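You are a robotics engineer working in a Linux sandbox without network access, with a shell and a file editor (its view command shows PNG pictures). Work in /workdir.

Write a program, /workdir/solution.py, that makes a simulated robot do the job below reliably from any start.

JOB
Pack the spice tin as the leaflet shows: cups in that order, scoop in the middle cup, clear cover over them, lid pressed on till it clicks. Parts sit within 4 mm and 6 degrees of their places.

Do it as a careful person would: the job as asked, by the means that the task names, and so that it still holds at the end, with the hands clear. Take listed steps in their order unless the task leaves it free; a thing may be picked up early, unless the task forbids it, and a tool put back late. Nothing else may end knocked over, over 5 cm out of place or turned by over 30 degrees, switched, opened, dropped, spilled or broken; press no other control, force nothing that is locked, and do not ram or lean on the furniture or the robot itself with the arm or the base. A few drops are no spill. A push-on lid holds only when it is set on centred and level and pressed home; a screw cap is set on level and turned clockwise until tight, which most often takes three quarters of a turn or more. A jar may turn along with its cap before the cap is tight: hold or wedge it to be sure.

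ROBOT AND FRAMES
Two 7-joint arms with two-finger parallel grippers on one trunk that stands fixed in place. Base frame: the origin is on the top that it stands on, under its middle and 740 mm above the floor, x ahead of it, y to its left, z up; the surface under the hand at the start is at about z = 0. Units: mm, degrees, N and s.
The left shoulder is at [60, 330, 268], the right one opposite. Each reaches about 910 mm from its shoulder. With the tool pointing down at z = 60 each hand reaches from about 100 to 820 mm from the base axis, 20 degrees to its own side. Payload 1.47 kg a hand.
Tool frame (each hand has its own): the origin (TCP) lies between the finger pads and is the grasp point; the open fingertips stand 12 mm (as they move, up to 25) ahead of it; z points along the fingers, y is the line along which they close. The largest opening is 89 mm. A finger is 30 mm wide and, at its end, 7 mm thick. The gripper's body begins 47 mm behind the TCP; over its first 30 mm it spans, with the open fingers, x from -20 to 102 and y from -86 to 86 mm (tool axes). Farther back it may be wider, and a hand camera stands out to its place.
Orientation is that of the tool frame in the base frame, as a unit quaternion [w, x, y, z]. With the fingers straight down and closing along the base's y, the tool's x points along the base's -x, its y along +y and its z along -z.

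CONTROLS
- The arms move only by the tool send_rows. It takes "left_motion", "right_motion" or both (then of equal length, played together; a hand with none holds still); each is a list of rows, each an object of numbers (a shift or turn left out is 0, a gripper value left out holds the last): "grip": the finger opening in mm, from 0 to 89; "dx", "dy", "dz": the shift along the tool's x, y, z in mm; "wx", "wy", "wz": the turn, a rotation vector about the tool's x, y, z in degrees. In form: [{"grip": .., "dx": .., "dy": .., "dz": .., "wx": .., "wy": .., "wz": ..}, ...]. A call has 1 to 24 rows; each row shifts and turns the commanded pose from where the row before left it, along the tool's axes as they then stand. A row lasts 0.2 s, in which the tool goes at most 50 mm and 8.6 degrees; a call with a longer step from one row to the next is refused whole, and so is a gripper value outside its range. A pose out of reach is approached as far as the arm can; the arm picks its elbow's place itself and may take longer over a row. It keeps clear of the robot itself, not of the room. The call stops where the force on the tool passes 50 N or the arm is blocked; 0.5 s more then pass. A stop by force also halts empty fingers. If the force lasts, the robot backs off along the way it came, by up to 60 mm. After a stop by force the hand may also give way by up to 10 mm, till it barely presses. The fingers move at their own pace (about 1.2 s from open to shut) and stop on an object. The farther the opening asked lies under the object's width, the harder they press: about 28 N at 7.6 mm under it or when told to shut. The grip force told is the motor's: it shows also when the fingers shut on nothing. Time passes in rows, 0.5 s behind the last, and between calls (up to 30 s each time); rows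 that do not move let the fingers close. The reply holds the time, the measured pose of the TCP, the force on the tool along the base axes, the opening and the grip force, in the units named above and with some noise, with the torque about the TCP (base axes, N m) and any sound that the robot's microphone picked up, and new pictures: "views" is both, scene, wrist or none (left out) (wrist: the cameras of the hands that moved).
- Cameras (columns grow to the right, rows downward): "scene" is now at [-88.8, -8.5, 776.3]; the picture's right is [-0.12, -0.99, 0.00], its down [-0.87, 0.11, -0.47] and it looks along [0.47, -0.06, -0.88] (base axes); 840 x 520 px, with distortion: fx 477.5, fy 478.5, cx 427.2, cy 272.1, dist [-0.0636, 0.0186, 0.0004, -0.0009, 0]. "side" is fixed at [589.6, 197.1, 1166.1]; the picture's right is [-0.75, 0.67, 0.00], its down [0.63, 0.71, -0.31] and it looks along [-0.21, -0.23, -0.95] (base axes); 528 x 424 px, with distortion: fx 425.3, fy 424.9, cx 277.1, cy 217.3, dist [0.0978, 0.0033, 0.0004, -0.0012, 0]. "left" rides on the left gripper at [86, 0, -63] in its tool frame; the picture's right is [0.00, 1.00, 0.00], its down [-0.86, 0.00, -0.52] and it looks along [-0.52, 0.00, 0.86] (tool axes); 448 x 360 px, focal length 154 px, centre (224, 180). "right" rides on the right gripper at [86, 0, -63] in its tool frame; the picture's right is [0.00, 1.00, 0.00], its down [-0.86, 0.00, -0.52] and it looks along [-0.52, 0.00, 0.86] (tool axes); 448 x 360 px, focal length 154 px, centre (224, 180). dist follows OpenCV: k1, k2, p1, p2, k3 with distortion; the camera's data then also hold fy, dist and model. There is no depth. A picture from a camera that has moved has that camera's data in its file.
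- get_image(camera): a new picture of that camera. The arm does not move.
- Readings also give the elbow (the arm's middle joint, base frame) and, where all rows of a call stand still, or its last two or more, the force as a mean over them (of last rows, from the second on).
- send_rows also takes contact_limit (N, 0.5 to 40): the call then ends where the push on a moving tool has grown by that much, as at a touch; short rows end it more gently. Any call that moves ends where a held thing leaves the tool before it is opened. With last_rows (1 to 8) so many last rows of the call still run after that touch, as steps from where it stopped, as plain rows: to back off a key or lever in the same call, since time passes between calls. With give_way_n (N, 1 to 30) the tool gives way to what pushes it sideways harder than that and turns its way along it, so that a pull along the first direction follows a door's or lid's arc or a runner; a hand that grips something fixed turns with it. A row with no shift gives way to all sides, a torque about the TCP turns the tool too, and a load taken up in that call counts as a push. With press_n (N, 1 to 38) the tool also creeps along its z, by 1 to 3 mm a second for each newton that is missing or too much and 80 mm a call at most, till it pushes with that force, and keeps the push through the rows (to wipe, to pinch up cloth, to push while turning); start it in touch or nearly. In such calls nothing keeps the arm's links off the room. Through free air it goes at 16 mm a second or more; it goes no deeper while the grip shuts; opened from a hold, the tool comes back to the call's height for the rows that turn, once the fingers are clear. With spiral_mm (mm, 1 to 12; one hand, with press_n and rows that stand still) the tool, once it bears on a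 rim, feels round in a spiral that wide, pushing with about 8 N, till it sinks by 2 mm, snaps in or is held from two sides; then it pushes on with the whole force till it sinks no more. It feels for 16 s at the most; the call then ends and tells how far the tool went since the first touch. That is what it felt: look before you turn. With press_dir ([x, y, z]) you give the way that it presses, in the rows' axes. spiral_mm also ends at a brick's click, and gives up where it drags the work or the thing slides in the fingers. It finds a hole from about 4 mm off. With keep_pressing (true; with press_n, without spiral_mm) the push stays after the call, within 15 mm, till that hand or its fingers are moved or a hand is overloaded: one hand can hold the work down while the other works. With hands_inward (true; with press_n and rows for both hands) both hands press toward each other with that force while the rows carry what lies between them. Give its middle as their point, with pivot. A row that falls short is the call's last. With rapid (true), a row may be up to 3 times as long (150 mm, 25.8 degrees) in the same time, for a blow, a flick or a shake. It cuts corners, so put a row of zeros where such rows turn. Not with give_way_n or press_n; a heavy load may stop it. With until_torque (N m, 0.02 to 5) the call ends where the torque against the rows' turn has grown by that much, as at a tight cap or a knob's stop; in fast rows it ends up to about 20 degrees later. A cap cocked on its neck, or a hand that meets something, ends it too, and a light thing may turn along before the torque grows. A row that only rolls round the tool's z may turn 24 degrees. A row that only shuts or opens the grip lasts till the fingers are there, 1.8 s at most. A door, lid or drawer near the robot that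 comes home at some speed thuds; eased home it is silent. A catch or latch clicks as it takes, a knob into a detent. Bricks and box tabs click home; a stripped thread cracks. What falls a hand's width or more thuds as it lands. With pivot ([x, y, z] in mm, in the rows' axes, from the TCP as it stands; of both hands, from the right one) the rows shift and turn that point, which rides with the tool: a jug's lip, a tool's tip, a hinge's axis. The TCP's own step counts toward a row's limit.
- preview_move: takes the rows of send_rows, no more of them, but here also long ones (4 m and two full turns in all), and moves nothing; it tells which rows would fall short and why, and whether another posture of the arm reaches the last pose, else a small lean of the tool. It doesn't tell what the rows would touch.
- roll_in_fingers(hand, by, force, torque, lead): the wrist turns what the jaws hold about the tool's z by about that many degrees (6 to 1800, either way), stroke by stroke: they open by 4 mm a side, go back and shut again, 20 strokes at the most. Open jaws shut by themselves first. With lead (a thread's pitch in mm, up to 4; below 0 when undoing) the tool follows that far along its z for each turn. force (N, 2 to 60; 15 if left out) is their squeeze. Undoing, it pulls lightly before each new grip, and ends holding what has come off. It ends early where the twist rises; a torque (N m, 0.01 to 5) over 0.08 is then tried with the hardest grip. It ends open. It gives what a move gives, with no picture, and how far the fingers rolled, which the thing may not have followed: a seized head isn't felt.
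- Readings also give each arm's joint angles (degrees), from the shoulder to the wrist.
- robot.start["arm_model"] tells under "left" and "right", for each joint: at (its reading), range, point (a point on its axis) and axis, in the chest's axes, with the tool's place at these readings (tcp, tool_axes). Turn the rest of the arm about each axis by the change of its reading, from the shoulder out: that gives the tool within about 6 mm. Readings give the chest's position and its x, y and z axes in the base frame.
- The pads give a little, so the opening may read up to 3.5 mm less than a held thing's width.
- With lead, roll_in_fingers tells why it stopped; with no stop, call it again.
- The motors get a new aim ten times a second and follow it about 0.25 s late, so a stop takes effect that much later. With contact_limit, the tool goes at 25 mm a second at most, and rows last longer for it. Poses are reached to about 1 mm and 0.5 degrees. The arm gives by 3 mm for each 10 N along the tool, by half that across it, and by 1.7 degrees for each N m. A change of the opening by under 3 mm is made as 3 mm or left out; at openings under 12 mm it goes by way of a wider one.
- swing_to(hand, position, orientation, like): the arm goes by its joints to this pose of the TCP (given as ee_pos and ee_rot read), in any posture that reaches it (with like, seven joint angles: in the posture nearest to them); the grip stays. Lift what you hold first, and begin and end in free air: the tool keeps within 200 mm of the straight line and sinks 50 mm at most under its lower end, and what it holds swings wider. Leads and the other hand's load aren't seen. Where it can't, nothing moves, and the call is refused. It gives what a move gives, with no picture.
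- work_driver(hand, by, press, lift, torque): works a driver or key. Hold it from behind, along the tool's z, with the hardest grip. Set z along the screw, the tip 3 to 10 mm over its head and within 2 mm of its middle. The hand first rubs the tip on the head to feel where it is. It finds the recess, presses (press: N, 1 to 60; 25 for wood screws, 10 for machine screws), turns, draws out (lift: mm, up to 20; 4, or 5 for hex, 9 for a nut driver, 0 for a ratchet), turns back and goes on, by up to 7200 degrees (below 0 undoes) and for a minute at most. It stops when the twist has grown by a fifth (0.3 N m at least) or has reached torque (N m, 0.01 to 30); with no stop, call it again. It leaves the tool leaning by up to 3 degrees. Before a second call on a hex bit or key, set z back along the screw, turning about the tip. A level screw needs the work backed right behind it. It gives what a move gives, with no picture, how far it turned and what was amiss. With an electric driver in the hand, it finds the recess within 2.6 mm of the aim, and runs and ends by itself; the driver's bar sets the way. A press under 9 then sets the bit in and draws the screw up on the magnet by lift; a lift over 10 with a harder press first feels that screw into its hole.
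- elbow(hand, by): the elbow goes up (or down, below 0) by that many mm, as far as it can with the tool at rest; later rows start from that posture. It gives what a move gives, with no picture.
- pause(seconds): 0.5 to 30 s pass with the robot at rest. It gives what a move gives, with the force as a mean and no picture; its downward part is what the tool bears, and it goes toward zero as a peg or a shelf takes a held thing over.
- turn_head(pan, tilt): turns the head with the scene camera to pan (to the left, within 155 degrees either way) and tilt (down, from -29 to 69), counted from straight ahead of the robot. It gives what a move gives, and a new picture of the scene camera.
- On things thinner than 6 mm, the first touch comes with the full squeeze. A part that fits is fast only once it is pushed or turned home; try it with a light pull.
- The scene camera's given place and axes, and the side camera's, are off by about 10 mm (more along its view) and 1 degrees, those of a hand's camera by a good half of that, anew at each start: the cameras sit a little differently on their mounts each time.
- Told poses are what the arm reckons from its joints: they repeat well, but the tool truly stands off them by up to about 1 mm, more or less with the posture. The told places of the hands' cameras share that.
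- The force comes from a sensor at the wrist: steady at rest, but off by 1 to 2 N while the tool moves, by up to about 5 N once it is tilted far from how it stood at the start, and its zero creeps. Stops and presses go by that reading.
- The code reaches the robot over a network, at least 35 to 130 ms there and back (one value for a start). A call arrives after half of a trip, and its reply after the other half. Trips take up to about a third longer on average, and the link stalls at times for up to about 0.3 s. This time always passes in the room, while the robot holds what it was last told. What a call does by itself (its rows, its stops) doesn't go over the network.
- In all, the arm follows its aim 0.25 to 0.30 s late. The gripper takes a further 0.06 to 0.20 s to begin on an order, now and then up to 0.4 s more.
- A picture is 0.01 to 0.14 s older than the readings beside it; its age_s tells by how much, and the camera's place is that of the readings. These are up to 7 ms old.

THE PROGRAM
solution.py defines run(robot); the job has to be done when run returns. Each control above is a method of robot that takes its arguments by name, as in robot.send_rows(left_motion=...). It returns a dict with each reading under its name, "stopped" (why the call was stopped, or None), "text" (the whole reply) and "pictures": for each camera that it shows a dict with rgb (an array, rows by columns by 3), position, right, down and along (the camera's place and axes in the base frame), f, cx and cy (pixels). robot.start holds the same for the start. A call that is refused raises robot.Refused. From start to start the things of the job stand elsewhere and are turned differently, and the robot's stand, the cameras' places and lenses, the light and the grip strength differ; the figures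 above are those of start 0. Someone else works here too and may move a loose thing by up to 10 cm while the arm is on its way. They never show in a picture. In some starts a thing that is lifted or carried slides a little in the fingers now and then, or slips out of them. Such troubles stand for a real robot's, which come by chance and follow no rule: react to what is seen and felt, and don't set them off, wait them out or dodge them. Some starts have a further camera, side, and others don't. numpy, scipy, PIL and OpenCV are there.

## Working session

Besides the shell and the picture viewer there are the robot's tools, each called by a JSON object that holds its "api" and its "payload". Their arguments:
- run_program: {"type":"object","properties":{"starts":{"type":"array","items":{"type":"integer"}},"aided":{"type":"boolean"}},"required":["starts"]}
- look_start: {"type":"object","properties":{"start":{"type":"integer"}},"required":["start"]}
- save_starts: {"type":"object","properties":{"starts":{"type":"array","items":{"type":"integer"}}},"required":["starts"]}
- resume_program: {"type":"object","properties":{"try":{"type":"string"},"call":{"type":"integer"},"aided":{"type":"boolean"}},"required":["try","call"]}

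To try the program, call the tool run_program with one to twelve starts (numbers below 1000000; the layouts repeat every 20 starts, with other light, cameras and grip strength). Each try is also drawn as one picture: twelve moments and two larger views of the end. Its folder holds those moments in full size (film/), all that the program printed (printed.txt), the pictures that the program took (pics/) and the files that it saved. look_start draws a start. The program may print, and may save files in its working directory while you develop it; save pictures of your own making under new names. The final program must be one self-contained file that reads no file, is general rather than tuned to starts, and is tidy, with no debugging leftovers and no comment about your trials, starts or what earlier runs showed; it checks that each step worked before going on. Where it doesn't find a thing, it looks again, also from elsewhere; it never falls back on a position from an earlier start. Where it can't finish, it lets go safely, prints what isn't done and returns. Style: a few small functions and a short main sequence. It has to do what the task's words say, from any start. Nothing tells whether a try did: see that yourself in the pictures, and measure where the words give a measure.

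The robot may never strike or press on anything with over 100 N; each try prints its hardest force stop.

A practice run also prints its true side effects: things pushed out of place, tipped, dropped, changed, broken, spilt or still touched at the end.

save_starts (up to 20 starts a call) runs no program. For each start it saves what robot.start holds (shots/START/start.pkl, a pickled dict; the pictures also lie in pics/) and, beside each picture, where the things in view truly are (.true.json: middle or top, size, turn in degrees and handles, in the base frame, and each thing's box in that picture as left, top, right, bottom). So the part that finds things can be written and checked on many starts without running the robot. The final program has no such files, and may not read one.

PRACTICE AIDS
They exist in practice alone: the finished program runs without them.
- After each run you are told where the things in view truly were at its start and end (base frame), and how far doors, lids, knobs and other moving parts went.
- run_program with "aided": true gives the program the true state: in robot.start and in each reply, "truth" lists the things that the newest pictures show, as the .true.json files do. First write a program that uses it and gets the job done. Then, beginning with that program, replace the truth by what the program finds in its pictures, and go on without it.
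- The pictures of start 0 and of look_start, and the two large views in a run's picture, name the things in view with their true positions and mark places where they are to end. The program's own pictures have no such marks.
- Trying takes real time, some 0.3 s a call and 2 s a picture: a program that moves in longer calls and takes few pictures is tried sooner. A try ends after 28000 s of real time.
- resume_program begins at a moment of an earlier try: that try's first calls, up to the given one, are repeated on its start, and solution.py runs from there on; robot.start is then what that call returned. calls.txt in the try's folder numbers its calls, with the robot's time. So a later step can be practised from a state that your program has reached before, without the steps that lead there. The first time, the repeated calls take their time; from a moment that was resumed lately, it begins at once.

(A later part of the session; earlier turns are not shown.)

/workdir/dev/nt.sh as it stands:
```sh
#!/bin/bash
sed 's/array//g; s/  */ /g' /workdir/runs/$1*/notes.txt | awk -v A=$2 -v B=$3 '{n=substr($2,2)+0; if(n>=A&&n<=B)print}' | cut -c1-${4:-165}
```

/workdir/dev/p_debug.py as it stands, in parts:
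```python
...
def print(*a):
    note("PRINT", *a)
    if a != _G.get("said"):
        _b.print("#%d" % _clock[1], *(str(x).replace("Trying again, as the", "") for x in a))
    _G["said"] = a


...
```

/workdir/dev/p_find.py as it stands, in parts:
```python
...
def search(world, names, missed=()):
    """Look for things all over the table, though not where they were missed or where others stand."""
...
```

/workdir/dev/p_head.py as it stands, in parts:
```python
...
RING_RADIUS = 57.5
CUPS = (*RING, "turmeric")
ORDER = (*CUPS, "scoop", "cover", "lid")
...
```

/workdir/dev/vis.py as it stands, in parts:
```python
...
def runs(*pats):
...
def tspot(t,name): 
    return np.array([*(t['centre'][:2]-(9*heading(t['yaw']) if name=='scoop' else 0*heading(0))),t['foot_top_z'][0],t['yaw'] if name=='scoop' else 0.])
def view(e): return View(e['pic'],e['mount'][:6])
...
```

View /workdir/runs/063_start133/pics/000_scene.png

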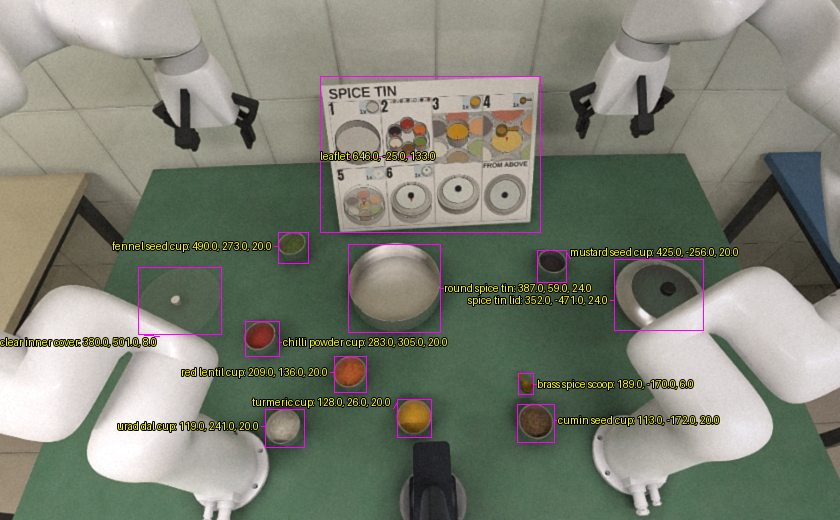

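View /workdir/view/leaf.png

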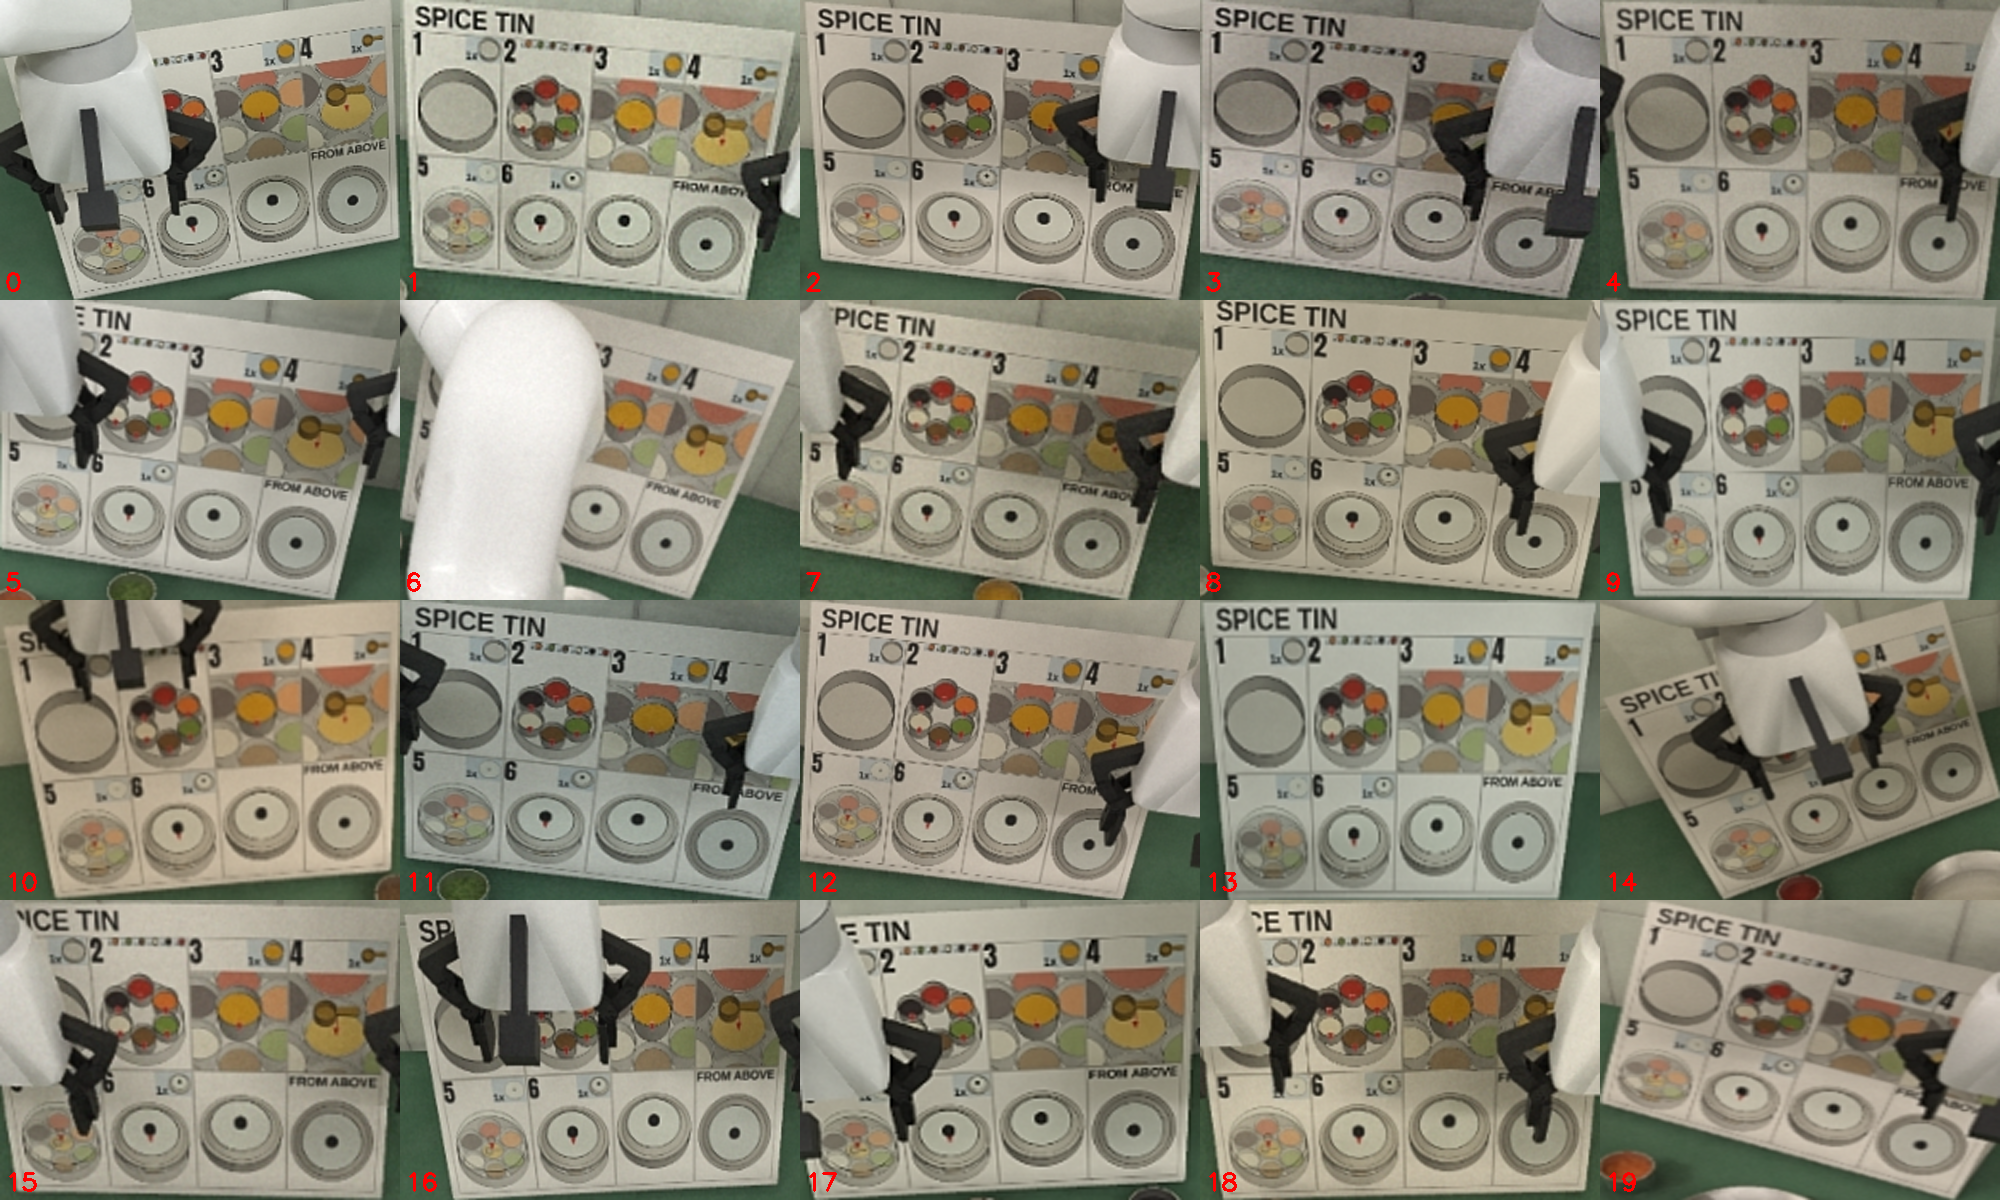

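```bash
cd /workdir; cat > dev/s51.py <<'EOF'
import glob,re,numpy as np
rows=[]
for f in sorted(glob.glob('/workdir/runs/0[4-6]*/notes.txt')):
    L=open(f).read().replace('array','').split('\n')
    for i,l in enumerate(L):
        m=re.search(r'grip 7\.6\d* ([\d.]+)',l)
        if not m: continue
        j=max(k for k in range(i) if 'follow' in L[k])
        nums=re.findall(r'\[([^\]]*)\]',L[j])
        pose=np.array(nums[0].split(),float); miss=np.array(nums[1].split(),float)
        side=L[j].split('follow')[1].split()[0]; op=L[j].split()[-1]
        if pose[4]!=0: continue
        rows.append((f.split('/')[3],side,pose[:3],miss[2],float(m.group(1)),op))
rows.sort(key=lambda r:-(r[2][2]+r[3]))
print(len(rows))
for r in rows[:28]: print(r[0],r[1],r[2],'miss z',r[3],'width',r[4],'open',r[5])
print('failed:',[(r[0],r[1],r[2][2],r[3],r[4]) for r in rows if r[4]<16])
print(np.percentile([r[3] for r in rows],[0,10,50,90,100]))
EOF
python dev/s51.py; dev/nt.sh 062_start141 341 356 170; dev/nt.sh 062_start142 366 380 170
```

```text
97
050_start75 right [ 250.  -188.1   90.3] miss z 0.5 width 8.4 open 19.6
049_start69 right [415.  -81.7  90.3] miss z 0.4 width 8.6 open 19.5
049_start69 right [460.2 -68.5  90.3] miss z -0.4 width 8.6 open 19.5
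049_start69 right [431.  -92.6  90.3] miss z -0.5 width 8.6 open 19.5
048_start87 right [ 249.3 -235.3   32.3] miss z 1.4 width 19.6 open 36.4
051_start69 right [415.1 -81.8  32.3] miss z 1.4 width 19.5 open 35.5
059_start69 right [414.6 -81.7  32.3] miss z 1.2 width 19.5 open 31.6
055_start107 right [ 251.2 -234.8   32.3] miss z 1.1 width 19.6 open 36.4
062_start141 right [ 268.5 -171.1   32.3] miss z 1.1 width 8.0 open 32.0
044_start69 right [414.1 -81.2  32.3] miss z 1.0 width 19.5 open 35.5
049_start69 right [415.  -81.7  32.3] miss z 1.0 width 19.5 open 35.9
055_start109 right [414.8 -81.4  32.3] miss z 1.0 width 19.6 open 35.6
062_start138 left [505.4  48.2  32.3] miss z 1.0 width 19.8 open 31.9
043_start75 right [ 238.1 -179.    32.3] miss z 0.9 width 19.6 open 36.0
048_start88 right [ 182.8 -152.2   32.3] miss z 0.9 width 19.5 open 36.0
048_start90 right [ 270.9 -279.5   32.3] miss z 0.9 width 19.5 open 36.0
049_start69 right [431.  -92.6  32.3] miss z 0.9 width 19.5 open 36.3
055_start103 right [ 134.2 -118.8   32.3] miss z 0.9 width 19.5 open 36.5
055_start113 right [ 196.6 -148.5   32.3] miss z 0.9 width 19.6 open 36.4
062_start132 right [ 270.1 -246.7   32.3] miss z 0.9 width 19.5 open 32.0
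055_start105 right [ 241.6 -162.6   32.3] miss z 0.8 width 19.6 open 36.3
040_start71 right [308.7 -84.5  32.3] miss z 0.7 width 19.7 open 35.6
042_start71 right [309.  -84.6  32.3] miss z 0.7 width 19.7 open 35.6
054_start82 right [377.5 -21.4  32.3] miss z 0.7 width 19.6 open 35.5
055_start101 right [ 269.7 -170.6   32.3] miss z 0.7 width 19.6 open 36.4
056_start130 right [ 271.  -278.6   32.3] miss z 0.7 width 19.5 open 36.0
059_start69 right [ 392.5 -155.7   32.3] miss z 0.7 width 19.5 open 31.6
062_start142 right [376.5 -23.4  32.3] miss z 0.7 width 6.7 open 32.3
failed: [('050_start75', 'right', np.float64(90.3), np.float64(0.5), 8.4), ('049_start69', 'right', np.float64(90.3), np.float64(0.4), 8.6), ('049_start69', 'right', np.float64(90.3), np.float64(-0.4), 8.6), ('049_start69', 'right', np.float64(90.3), np.float64(-0.5), 8.6), ('062_start141', 'right', np.float64(32.3), np.float64(1.1), 8.0), ('062_start142', 'right', np.float64(32.3), np.float64(0.7), 6.7), ('056_start102', 'left', np.float64(32.3), np.float64(0.4), 6.5), ('057_start116', 'right', np.float64(31.0), np.float64(-0.1), 12.4)]
[-0.7 -0.3  0.3  0.9  1.4]
 409.9 #341 PRINT FIT n5 tilt 0/0 up 0.0 off 2 score 36
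 411.8 #342 follow right [ 251.5 -171.7 110. 170.5 0. ] miss [-0.1 -0. -0.3] 88.0
 414.6 #344 follow right [ 280.5 -169. 137.3 110.5 0. ] miss [ 0.6 -0.5 -0.2] 88.0
 414.6 #345 sight scoop True [ 279.8 -169.3 0. 146.9] err [-0.8 -1.5 0. -1.1] tilt 0
 414.6 #346 PLAN scoop right 19.6 [ 272.2 -164.4 32.3 -33.1 0. ] [372.8 80.2 90.3 90. 0. ] packs
 421.4 #349 follow right [ 272.2 -164.4 110. -33.1 0. ] miss [ 0.7 -0.1 -0.6] 31.6
 421.4 #350 sight scoop True [ 280.5 -169.1 0. 148.9] err [-0.1 -1.4 0. 0.9] tilt 0
 422.8 #351 follow right [ 272.8 -164.5 75. -31.1 0. ] miss [-0.3 0.2 0.2] 31.6
 422.8 #352 sight scoop True [ 280.4 -168.8 0. 148.7] err [-0.2 -1. 0. 0.7] tilt 0
 424.1 #353 follow right [ 272.7 -164.1 75. -31.3 0. ] miss [-0.1 -0.1 0.2] 31.6
 426.6 #354 follow right [ 272.7 -164.1 32.3 -31.3 0. ] miss [ 0.8 -0.4 0.5] 31.6
 427.8 #355 grip 7.6 19.6
 429.4 #356 follow right [ 272.7 -164.1 90.3 -31.3 0. ] miss [-0.4 -0.1 -0.2] 19.6
 421.1 #366 PRINT FIT n5 tilt 0/0 up 0.0 off 1 score 38
 423.4 #367 follow right [353.2 -31.4 150. 178.1 0. ] miss [-0.1 0.4 0.4] 87.7
 433.4 #370 follow right [ 250. -620. 380. -90. 0.] miss [0.4 0.1 0.1] 87.7
 434.4 #371 follow right [ 250. -620. 380. -90. 0.] miss [0.5 0.2 0.1] 87.7
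 440.3 #373 swung right [-55.3, -24.5, -1.2, 115.6, -0.4, 88.9, 33.6]
 449.9 #376 follow right [378.6 -30.2 137.3 163.1 0. ] miss [-0.1 -0.1 -0.2] 87.7
 449.9 #377 sight scoop True [377.9 -32.3 0. 98.7] err [-1. -1.5 0. -3.3] tilt 0
 449.9 #378 PLAN scoop right 19.6 [376.5 -23.4 32.3 -81.3 0. ] [339. 199. 90.3 90. 0. ] packs
```

```bash
cd /workdir; for r in 131 137; do n=$(grep -n "lower scoop" runs/062_start$r/notes.txt | tail -1 | cut -d: -f1); sed -n "$((n-12)),$((n+42))p" runs/062_start$r/notes.txt | sed 's/array//g; s/  */ /g' | grep -v "follow.*88\.\?[0-9]*$" | cut -c1-170; echo ------; done
```

```text
 463.6 #362 sight scoop True [ 308.7 -73.8 0. -437.9] err [0.6 0.4 0. 0.1] tilt 0
 465.1 #363 follow right [310.6 -82.6 75. 102.1 0. ] miss [-0.2 -0.2 -0.4] 32.5
 465.1 #364 sight scoop True [ 308.8 -74.1 0. -437.5] err [0.7 0.1 0. 0.5] tilt 0
 466.5 #365 follow right [310.7 -82.9 75. 102.5 0. ] miss [-0.2 0.2 -0.1] 32.5
 469.1 #366 follow right [310.7 -82.9 32.3 102.5 0. ] miss [0.4 0.1 0.5] 32.5
 470.4 #367 grip 7.6 19.7
 472.0 #368 follow right [310.7 -82.9 90.3 102.5 0. ] miss [ 0.4 -0.2 0.2] 19.7
 474.1 #370 follow right [290.1 55.8 90.3 90. 0. ] miss [-0.7 0.7 0.4] 19.7
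 474.1 #371 tin tin (([ 0.3, -0.3, 0. , 0. ]), ([-0.6, -0.2, 0. , 0. ])) 0
 475.2 #372 follow right [289.7 55.5 90.3 90. 0. ] miss [-0.2 -0.6 -0.7] 19.7
 475.2 #373 tin tin (([1., 0., 0., 0.]), ([0.7, 0.3, 0. , 0. ])) 0
 478.5 #374 follow right [290. 55.6 64.1 90. 0. ] miss [ 0.4 -0.1 -0.1] 19.7
 478.5 #374 lower scoop 31.2 31.1 [0.9, -0.2, 0.0] [0.03, 0.13, -0.01]
 479.5 #375 grip 22.3 22.0
 481.5 #377 follow right [290.5 55.6 68. 89.9 -0. ] miss [ 0. 0.1 -0.2] 22.0
 482.8 #378 grip 25.5 26.1
 484.8 #380 follow right [290.6 55.8 71.5 89.8 0.1] miss [-0.2 -0.3 -0.4] 26.1
 486.0 #381 grip 35.1 34.8
 487.9 #383 follow right [290.4 55.4 74.5 89.9 -0. ] miss [0. 0.3 0.4] 34.8
 489.5 #384 follow right [290.4 55.4 110. 89.9 -0. ] miss [ 0.4 0.1 -0.1] 34.8
 490.8 #387 tin tin (([ 0.5, -0.3, 0. , 0. ]), ([-0.5, -0.4, 0. , 0. ])) 0
 490.8 #387 sight scoop True [ 292.1 64.6 30. -105.2] err [ 0.7 0.9 0. -0.2] tilt 0 off place [ 2.2 0.2 0. -15.2]
 495.6 #391 follow right [289.9 55.4 85. 75.3 0. ] miss [0.4 0.4 0.1] 17.1
 498.0 #392 follow right [289.9 55.4 66.8 75.3 0. ] miss [-0.3 0.2 -0. ] 17.1
 499.2 #393 grip 26 26.1
 500.2 #394 follow right [289.9 55.4 65.3 75.3 0. ] miss [-0.2 0.4 0.1] 26.1
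 501.5 #395 grip 30 29.6
 502.9 #396 follow right [289.6 55.5 65.3 90. 0. ] miss [ 0.4 0.4 -0.5] 29.6
 504.4 #397 grip 24 24.1
 506.2 #398 follow right [289.6 55.5 110. 90. 0. ] miss [-0.6 0.3 0.4] 24.1
 506.2 #398 NUDGE [289.9 55.4 4. 0. ] [ -0.4 0.1 -17. ] 14.68
 508.6 #401 STRAIGHT -1.78 2.38 err [ 0.9 0.7 0. -0.2]
 519.6 #407 swung right [-54.9, -24.4, -1.3, 115.6, -0.8, 88.8, 33.9]
 522.0 #410 sight cover True [377. 470.2 0. 0. ] err [0. 0.2 0. 0. ] tilt 0
 522.0 #411 PLAN cover left 17.2 [377. 470.2 31.5 60. 0. ] [289.5 55.7 89.5 60. 0. ] packs
 524.3 #413 follow left [377. 470.2 110. 60. 0. ] miss [ 0.2 0.5 -0.8] 34.5
 524.3 #414 sight cover True [377.5 470. 0. 0. ] err [0.5 0. 0. 0. ] tilt 0
 525.6 #415 follow left [377.5 470. 75. 60. 0. ] miss [-0.4 0.2 0.1] 34.5
 525.6 #416 sight cover True [377.4 469.8 0. 0. ] err [ 0.4 -0.2 0. 0. ] tilt 0
 526.7 #417 follow left [377.4 469.8 75. 60. 0. ] miss [-0.4 0.3 0.1] 34.5
 529.2 #418 follow left [377.4 469.8 31.5 60. 0. ] miss [ 0.3 -0.5 0.7] 34.5
 530.6 #419 grip 5.2 17.1
 532.2 #420 follow left [377.4 469.8 89.5 60. 0. ] miss [0.1 0.7 0.1] 17.1
 536.3 #422 follow left [289.5 55.7 89.5 60. 0. ] miss [-0.8 -1.3 -0.1] 17.1
 536.3 #423 tin tin (([ 1.1, -0.6, 0. , 0. ]), ([ 0.6, -0.3, 0. , 0. ])) 0
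 537.4 #424 follow left [289.9 55.1 89.5 60. 0. ] miss [ 0.3 0.4 -0.6] 17.1
 537.4 #425 tin tin (([ 1. , -0.4, 0. , 0. ]), ([-0.1, 0.2, 0. , 0. ])) 0
 540.9 #427 follow left [289.8 55.1 71.1 60. 0. ] FAILED miss [-0.2 -0.5 5. ] 17.1
------
 498.1 #380 sight scoop True [461.2 -81.8 0. 67. ] err [-0.5 0.6 0. -2. ] tilt 0
 499.7 #381 follow right [464.7 -73.5 75. 67. 0. ] miss [-0.3 0. -0.1] 32.0
 499.7 #382 sight scoop True [461.7 -82.1 0. 65.5] err [-0. 0.3 0. -3.5] tilt 0
 501.1 #383 follow right [465.5 -73.9 75. 65.5 0. ] miss [0.1 0.2 0.2] 32.0
 503.8 #384 follow right [465.5 -73.9 32.3 65.5 0. ] miss [ 0.7 -0.5 0.2] 32.0
 505.2 #385 grip 7.6 19.6
 506.9 #386 follow right [465.5 -73.9 90.3 65.5 0. ] miss [-0.9 0.4 -0.2] 19.6
 513.6 #389 follow right [340.3 0.7 90.3 -90. 0. ] miss [-0.1 0. -0.4] 19.6
 513.6 #390 tin tin (([-0.3, 1.3, 0. , 0. ]), ([ 0.1, -0.1, 0. , 0. ])) 0
 514.8 #391 follow right [340.3 0.9 90.3 -90. 0. ] miss [ 0.2 -0.1 -0.4] 19.6
 514.8 #392 tin tin (([-0.2, 1.2, 0. , 0. ]), ([ 0.1, -0.1, 0. , 0. ])) 0
 518.2 #393 follow right [340.4 0.9 63.8 -90. 0. ] miss [-0.7 -0.1 -0. ] 19.6
 518.2 #393 lower scoop 31.2 31.17 [-0.2, 0.1, 0.1] [-0.02, -0.02, 0.01]
 519.3 #394 grip 22.2 22.0
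 521.4 #396 follow right [339.8 0.8 67.4 -90.4 0. ] miss [-0.2 0.1 1.3] 22.0
 522.8 #397 grip 25.5 25.2
 524.9 #399 follow right [339.6 0.9 72.2 -90.4 0. ] miss [ 0.1 -0.1 -0.6] 25.2
 526.2 #400 grip 34.2 34.0
 528.3 #402 follow right [339.7 0.8 75. -90.4 0. ] miss [0.3 0.3 0.2] 34.0
 530.0 #403 follow right [339.7 0.8 110. -90.4 0. ] miss [-0.7 0. 0.5] 34.0
 532.2 #405 follow right [340.4 9.7 137.3 -60.4 0. ] miss [ 1. 0. -0.2] 87.6
 532.2 #406 tin tin (([-0.1, 1. , 0. , 0. ]), ([ 0.1, -0.2, 0. , 0. ])) 0
 532.2 #406 sight scoop True [339.1 11.9 30. -62.9] err [ 0.1 1. 0. 21.1] tilt 0 off place [-1.4 2.4 0. 27.1]
 537.1 #408 follow right [312.8 -28.1 72. 45. 0. ] miss [-0.2 -0.6 0.5] 87.6
 539.9 #410 follow right [340.4 -0.8 85. 96.6 0. ] miss [0.1 0.3 0. ] 17.2
 542.4 #411 follow right [340.4 -0.8 66.8 96.6 0. ] miss [ 0.1 -0.7 0.3] 17.2
 543.6 #412 grip 26 26.0
 545.8 #414 follow right [340.4 -0.8 65.3 96.6 0. ] FAILED miss [ 0.3 -0.5 1.8] 26.0
 547.2 #415 grip 30 30.0
 549.5 #417 follow right [340.2 -0.8 65.3 90. 0. ] FAILED miss [0.3 0.9 3.2] 30.0
 551.3 #418 grip 24 24.0
 553.1 #419 follow right [340.5 0.1 110. 93.1 -0.1] miss [-0.2 -0.2 0.1] 24.0
 553.1 #419 NUDGE [340.4 -0.8 4. 0. ] [ -0.2 -0. -17. ] -6.58
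 558.5 #423 follow right [339.7 -0.3 85. 94.1 0. ] miss [ 0.1 -0. -0.4] 16.8
 561.0 #424 follow right [339.7 -0.3 66.8 94.1 0. ] miss [ 0.2 -0. -0.3] 16.8
 562.5 #425 grip 26 25.6
 563.5 #426 follow right [339.7 -0.3 65.3 94.1 0. ] miss [ 0.4 0.1 -0. ] 25.6
 564.6 #427 grip 30 29.2
 565.6 #428 follow right [340.3 -0.8 65.3 90. 0. ] miss [0.4 0.4 0.1] 29.2
 566.9 #429 grip 24 22.8
 568.8 #430 follow right [340.3 -0.8 110. 90. 0. ] miss [-0.4 -0. 0. ] 22.8
 568.8 #430 NUDGE [339.7 -0.3 4. 0. ] [ 0.6 -0.5 -17. ] -4.12
 571.4 #433 STRAIGHT -0.02 3.11 err [-0.6 0.3 0. -1. ]
 582.0 #439 swung right [-55.3, -24.5, -1.0, 115.7, -0.6, 88.7, 34.0]
 585.2 #441 follow left [429.2 373.4 137.3 89.8 0. ] miss [ 0. 0. -0.4] 87.6
 585.2 #442 sight cover True [428.1 372.2 0. 0. ] err [0.1 0.2 0. 0. ] tilt 0
 585.2 #443 PLAN cover left 17.2 [428.1 372.2 31.5 60. 0. ] [339.9 1. 89.5 60. 0. ] packs
 587.7 #445 follow left [428.1 372.2 110. 60. 0. ] miss [-0.3 0.5 -0.7] 33.6
 587.7 #446 sight cover True [428.1 372.2 0. 0. ] err [0.1 0.2 0. 0. ] tilt 0
 589.1 #447 follow left [428.1 372.2 75. 60. 0. ] miss [ 0.3 -0.5 0.1] 33.6
------
```

```bash
cd /workdir/dev; cat > s52.py <<'EOF'
from vis import *
for b,L in runs(*sys.argv[1:]):
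    out=[];last=None
    for e in L:
        T=e['T']
        if not all(k in T for k in('scoop','tin','turmeric')): continue
        s=T['scoop']
        if 28<s['foot_top_z'][0]<34 and np.hypot(*np.subtract(s['centre'],T['tin']['centre'])[:2])<20:
            cur=(tuple(np.subtract(s['centre'],T['tin']['centre'])[:2].astype(int).tolist()),tuple(np.subtract(T['turmeric']['centre'],T['tin']['centre'])[:2].astype(int).tolist()),int(s['yaw']+90))
            if cur!=last: out.append('#%d s%s c%s %+d'%(e['call'],*cur)); last=cur
    print(b,' | '.join(out[:5]))
EOF
python s52.py '062*' '056*'
```

```text
062_start131 #387 s(0, -1) c(0, -1) -15 | #401 s(2, 0) c(0, -1) +2 | #437 s(2, 1) c(0, 0) +2 | #481 s(3, 1) c(1, -1) +2
062_start132 #386 s(-1, -1) c(-1, 0) +0
062_start133 #378 s(1, 1) c(1, -1) -1 | #417 s(2, 0) c(1, -1) -1
062_start134 #333 s(-1, -1) c(0, -1) -1
062_start135 #400 s(1, 1) c(1, 0) +0 | #440 s(0, 1) c(1, 0) -1 | #484 s(1, 1) c(1, 0) -1
062_start136 #392 s(0, -2) c(1, 0) +0
062_start137 #406 s(0, 2) c(1, -1) +6 | #422 s(-1, 3) c(0, -1) +4 | #433 s(0, 3) c(1, -1) +1
062_start138 #433 s(0, 1) c(0, 0) +0 | #467 s(1, 1) c(0, 0) +0 | #504 s(0, 1) c(-1, 0) +0
062_start139 #491 s(1, -1) c(1, -1) +2 | #531 s(1, -1) c(1, -1) +1 | #569 s(2, 0) c(2, -1) +1
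062_start140 #410 s(0, 1) c(-1, 2) +1 | #486 s(0, 1) c(-1, 1) +2
062_start141 #375 s(-1, -1) c(-1, -1) -1
062_start142 #409 s(-1, -2) c(-1, -1) +2
056_start102 #381 s(0, 1) c(1, 0) -1
056_start110 #391 s(2, -3) c(1, 0) +2 | #403 s(0, -3) c(0, 0) +2 | #476 s(1, -3) c(0, -1) +2
056_start114 #308 s(-1, -2) c(0, -2) -2 | #332 s(-2, -3) c(-1, -2) -3 | #368 s(-3, -3) c(0, -3) -4 | #392 s(-3, -4) c(0, -3) -4 | #404 s(-4, -4) c(-2, -3) -5
056_start115 #386 s(3, -1) c(2, -1) +14 | #398 s(1, -2) c(0, -2) +2 | #415 s(0, -3) c(0, -2) +4 | #427 s(-1, -4) c(-1, -3) +3 | #439 s(-1, -3) c(-1, -2) +1
056_start116 
056_start117 #344 s(0, 1) c(1, -1) +1
056_start118 #350 s(0, 1) c(1, -1) -2 | #384 s(1, 1) c(1, -1) -2 | #421 s(0, 0) c(1, -1) -1
056_start119 #376 s(-1, -3) c(-1, -1) -1 | #388 s(0, -1) c(0, 1) +2
056_start120 #409 s(1, 3) c(0, 1) +2 | #485 s(1, 3) c(1, 0) +2
056_start122 
056_start124 #361 s(1, 0) c(0, -1) +1 | #437 s(1, 0) c(1, -1) +1
056_start130 #370 s(-1, -1) c(-2, 0) +3 | #409 s(-1, -1) c(-2, 0) +2 | #446 s(0, 0) c(-1, 0) +3
```

```bash
cd /workdir/dev; ./build.sh; awk 'length>120' ../solution.py | wc -l; awk 'length>130 {print FILENAME":"FNR": "length}' p_head.py p_see.py p_arm.py p_plan.py p_find.py p_task.py | wc -l; python -m pyflakes ../solution.py 2>&1 | head -3; python - <<'EOF'
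import ast,re
src=open('/workdir/solution.py').read(); t=ast.parse(src)
defs=[n for n in ast.walk(t) if isinstance(n,(ast.FunctionDef,ast.ClassDef))]
print(len(defs),'defs; longest',sorted([(n.end_lineno-n.lineno+1,n.name) for n in defs if isinstance(n,ast.FunctionDef)])[-8:])
for n in defs:
    if len(re.findall(r'\b'+n.name+r'\b',src))<2: print('unused',n.name)
for n in t.body:
    if isinstance(n,ast.Assign):
        for x in ast.walk(n.targets[0]):
            if isinstance(x,ast.Name) and len(re.findall(r'\b'+x.id+r'\b',src))<2: print('unused',x.id)
for f in defs:
    if isinstance(f,ast.FunctionDef):
        st={x.id for x in ast.walk(f) if isinstance(x,ast.Name) and isinstance(x.ctx,ast.Store)}|{a.arg for a in f.args.args}
        ld={x.id for x in ast.walk(f) if isinstance(x,ast.Name) and isinstance(x.ctx,ast.Load)}
        u=st-ld-{'_','self'}
        if u: print(f.name,'unused locals',u)
EOF
awk 'length>125 {print FILENAME":"FNR": "$0}' p_head.py p_see.py p_arm.py p_plan.py p_find.py p_task.py
```

```text
1191 ../solution.py
26
10
python3.13: No module named pyflakes
130 defs; longest [(16, 'calibrate'), (16, 'moves'), (16, 'see_tin'), (18, 'fit_scoop'), (18, 'handle'), (18, 'turn_up'), (19, 'fit_mount'), (19, 'pick')]
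steel_inside unused locals {'on'}
lighter_inside unused locals {'on'}
darker_inside unused locals {'on'}
even_brass_inside unused locals {'on'}
p_see.py:90:          "scoop": Look({"brass": ring(5, 8)}, rings((17, 24), 8), {bright_line: ring(9, 10.7, 24), even_brass_inside: HANDLE}, 1.0, 0.28),
p_see.py:121:             total[left] *= in_batches(lambda some: np.nan_to_num(view.sample(likeness, placed(points, some))).mean(axis=1), spots[left])
p_see.py:213:     line = view.pixels(mouth[:, None] + np.where(mouth_shows, FROM_MOUTH, FROM_FOOT) @ np.stack([across, np.cross(across, axis), axis], axis=1))
p_see.py:228:     cups = np.c_[spot[:2] + chance.uniform(-140, 140, (count, 2)), np.zeros(count), (sine * heading(chance.uniform(0, 360, count))).T, cosine]
p_see.py:235:         cups = np.vstack([best, best.repeat(20000 // keep, axis=0) + chance.normal(0, blur, (20000, 6)) * [1, 1, 1, 0.04, 0.04, 0.04]])
p_see.py:242:                         *(ring(r, z, count) * [1, 1, 1, 0, 0, 0] + [0, 0, 0, 0, 0, 1] for r, count in ((3.5, 4), (8.2, 12)) for z in (-5.3, 5.3)),
p_see.py:260:         return np.mean([(np.nan_to_num(view.sample(mask, points)) * weight).sum(axis=1) for view, mask, weight in zip(views, masks, weights)], axis=0)
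p_see.py:263:     turns = Rotation.from_euler("ZYZ", [(yaw, *rest) for yaw in range(0, 360, 8) for rest in SCOOP_RESTS], degrees=True).as_matrix()
p_arm.py:57:             rows.append(dict(zip(("dx", "dy", "dz", "wx", "wy", "wz"), map(float, (*axes.T @ (pose[:3] - position), *turn)))))
p_plan.py:36:     return np.min([fixed_gaps(world, points), *(gaps_to(world, points, name) for name in world.spots if name not in ignored)], axis=0)
p_plan.py:48:     over = [apart(points, spot) < PARTS[other].radius + PARTS[name].radius for other, spot in world.spots.items() if other != name]
p_find.py:69:             offsets = [view.set_mount(x[:6]).position + view.axes @ one - top - [*x[6:], 0] for view, one in zip(views, local)]
p_find.py:83:         for winding, *where in ((-60, 250, 30, 0), (-75, 140, 25, 45), (-20, 175, 0, -10), (30, 140, 25, -45), (75, 115, 45, 0)):
```

```bash
cd /workdir/dev; mkdir -p bak062 && cp p_*.py bak062/; cp ../solution.py bak062/solution.py; awk 'length>120 && length<=125 {print FILENAME":"FNR": "$0}' p_head.py p_see.py p_arm.py p_plan.py p_find.py p_task.py
```

```text
p_head.py:31: GRIPS = {**dict.fromkeys(CUPS, Grip(55.5, 71, [7], 0, 0, 32)), "scoop": Grip(19.6, 32, [2.6, 3.5, 9], 9, 0, 7.3, (0, 180)),
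p_see.py:94:          "tin": Look({"steel": rings((20, 50, 80), 48)}, ring(98, 48, 24), {steel_inside: ring(88.5, 48, 90)}, 1.2, 0.27)}
p_see.py:118:         likeness = np.exp(-(((view.shades - np.float32(mean)) / np.float32([spread, spread, 4 * spread])) ** 2).sum(axis=-1))
p_see.py:190: # A cup's outline runs along the near half of one end, a flank, the other end, a flank and the far half of the first end.
p_see.py:232:         scores = in_batches(lambda some: np.mean([outline_score(*seen, some) for seen in zip(views, blurred)], axis=0), cups)
p_arm.py:107:         self.robot.swing_to(hand=self.side, position=self.rest[:3].tolist(), orientation=orientation.tolist(), like=like)
p_plan.py:8:     balls += [(x, y, -62, 15) for x in (30, 60, 87) for y in (-10, 10)] + [(0, 0, z, 55) for z in (-105, -150, -200, -260)]
p_plan.py:104:     return np.array([*(tips - tool_axes([0, 0, 0, yaw, lean]) @ [lean / 3, -grip.aside, fingertip(grip.width)]), yaw, lean])
p_plan.py:196:     carrying = [(ends if turn % 180 else flanks, turn, lean, lean) for lean in (0, 12, 24, 34) for turn in (90, 270, 0, 180)]
p_find.py:61:     views, seen = [view for view, spot in zip(views, seen) if spot is not None], [spot for spot in seen if spot is not None]
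p_find.py:102:     world.leaflet = find_leaflet([next(vantage_views(world))], np.array([520, 0, 0, 0]), (120, 400, 0, 15), (6, 8, 1, 3))
p_find.py:121:         places = {name: placed(np.array([[*(RING_RADIUS * heading(RING[name])), CUP.seat]]), turned)[:, 0] for name in cups}
p_task.py:12:         if apart(grasp, move.grasp) > 25 or abs(turn) > 20 or clearance(world, [grasp], closing_balls(grip), [name]) < 0:
```

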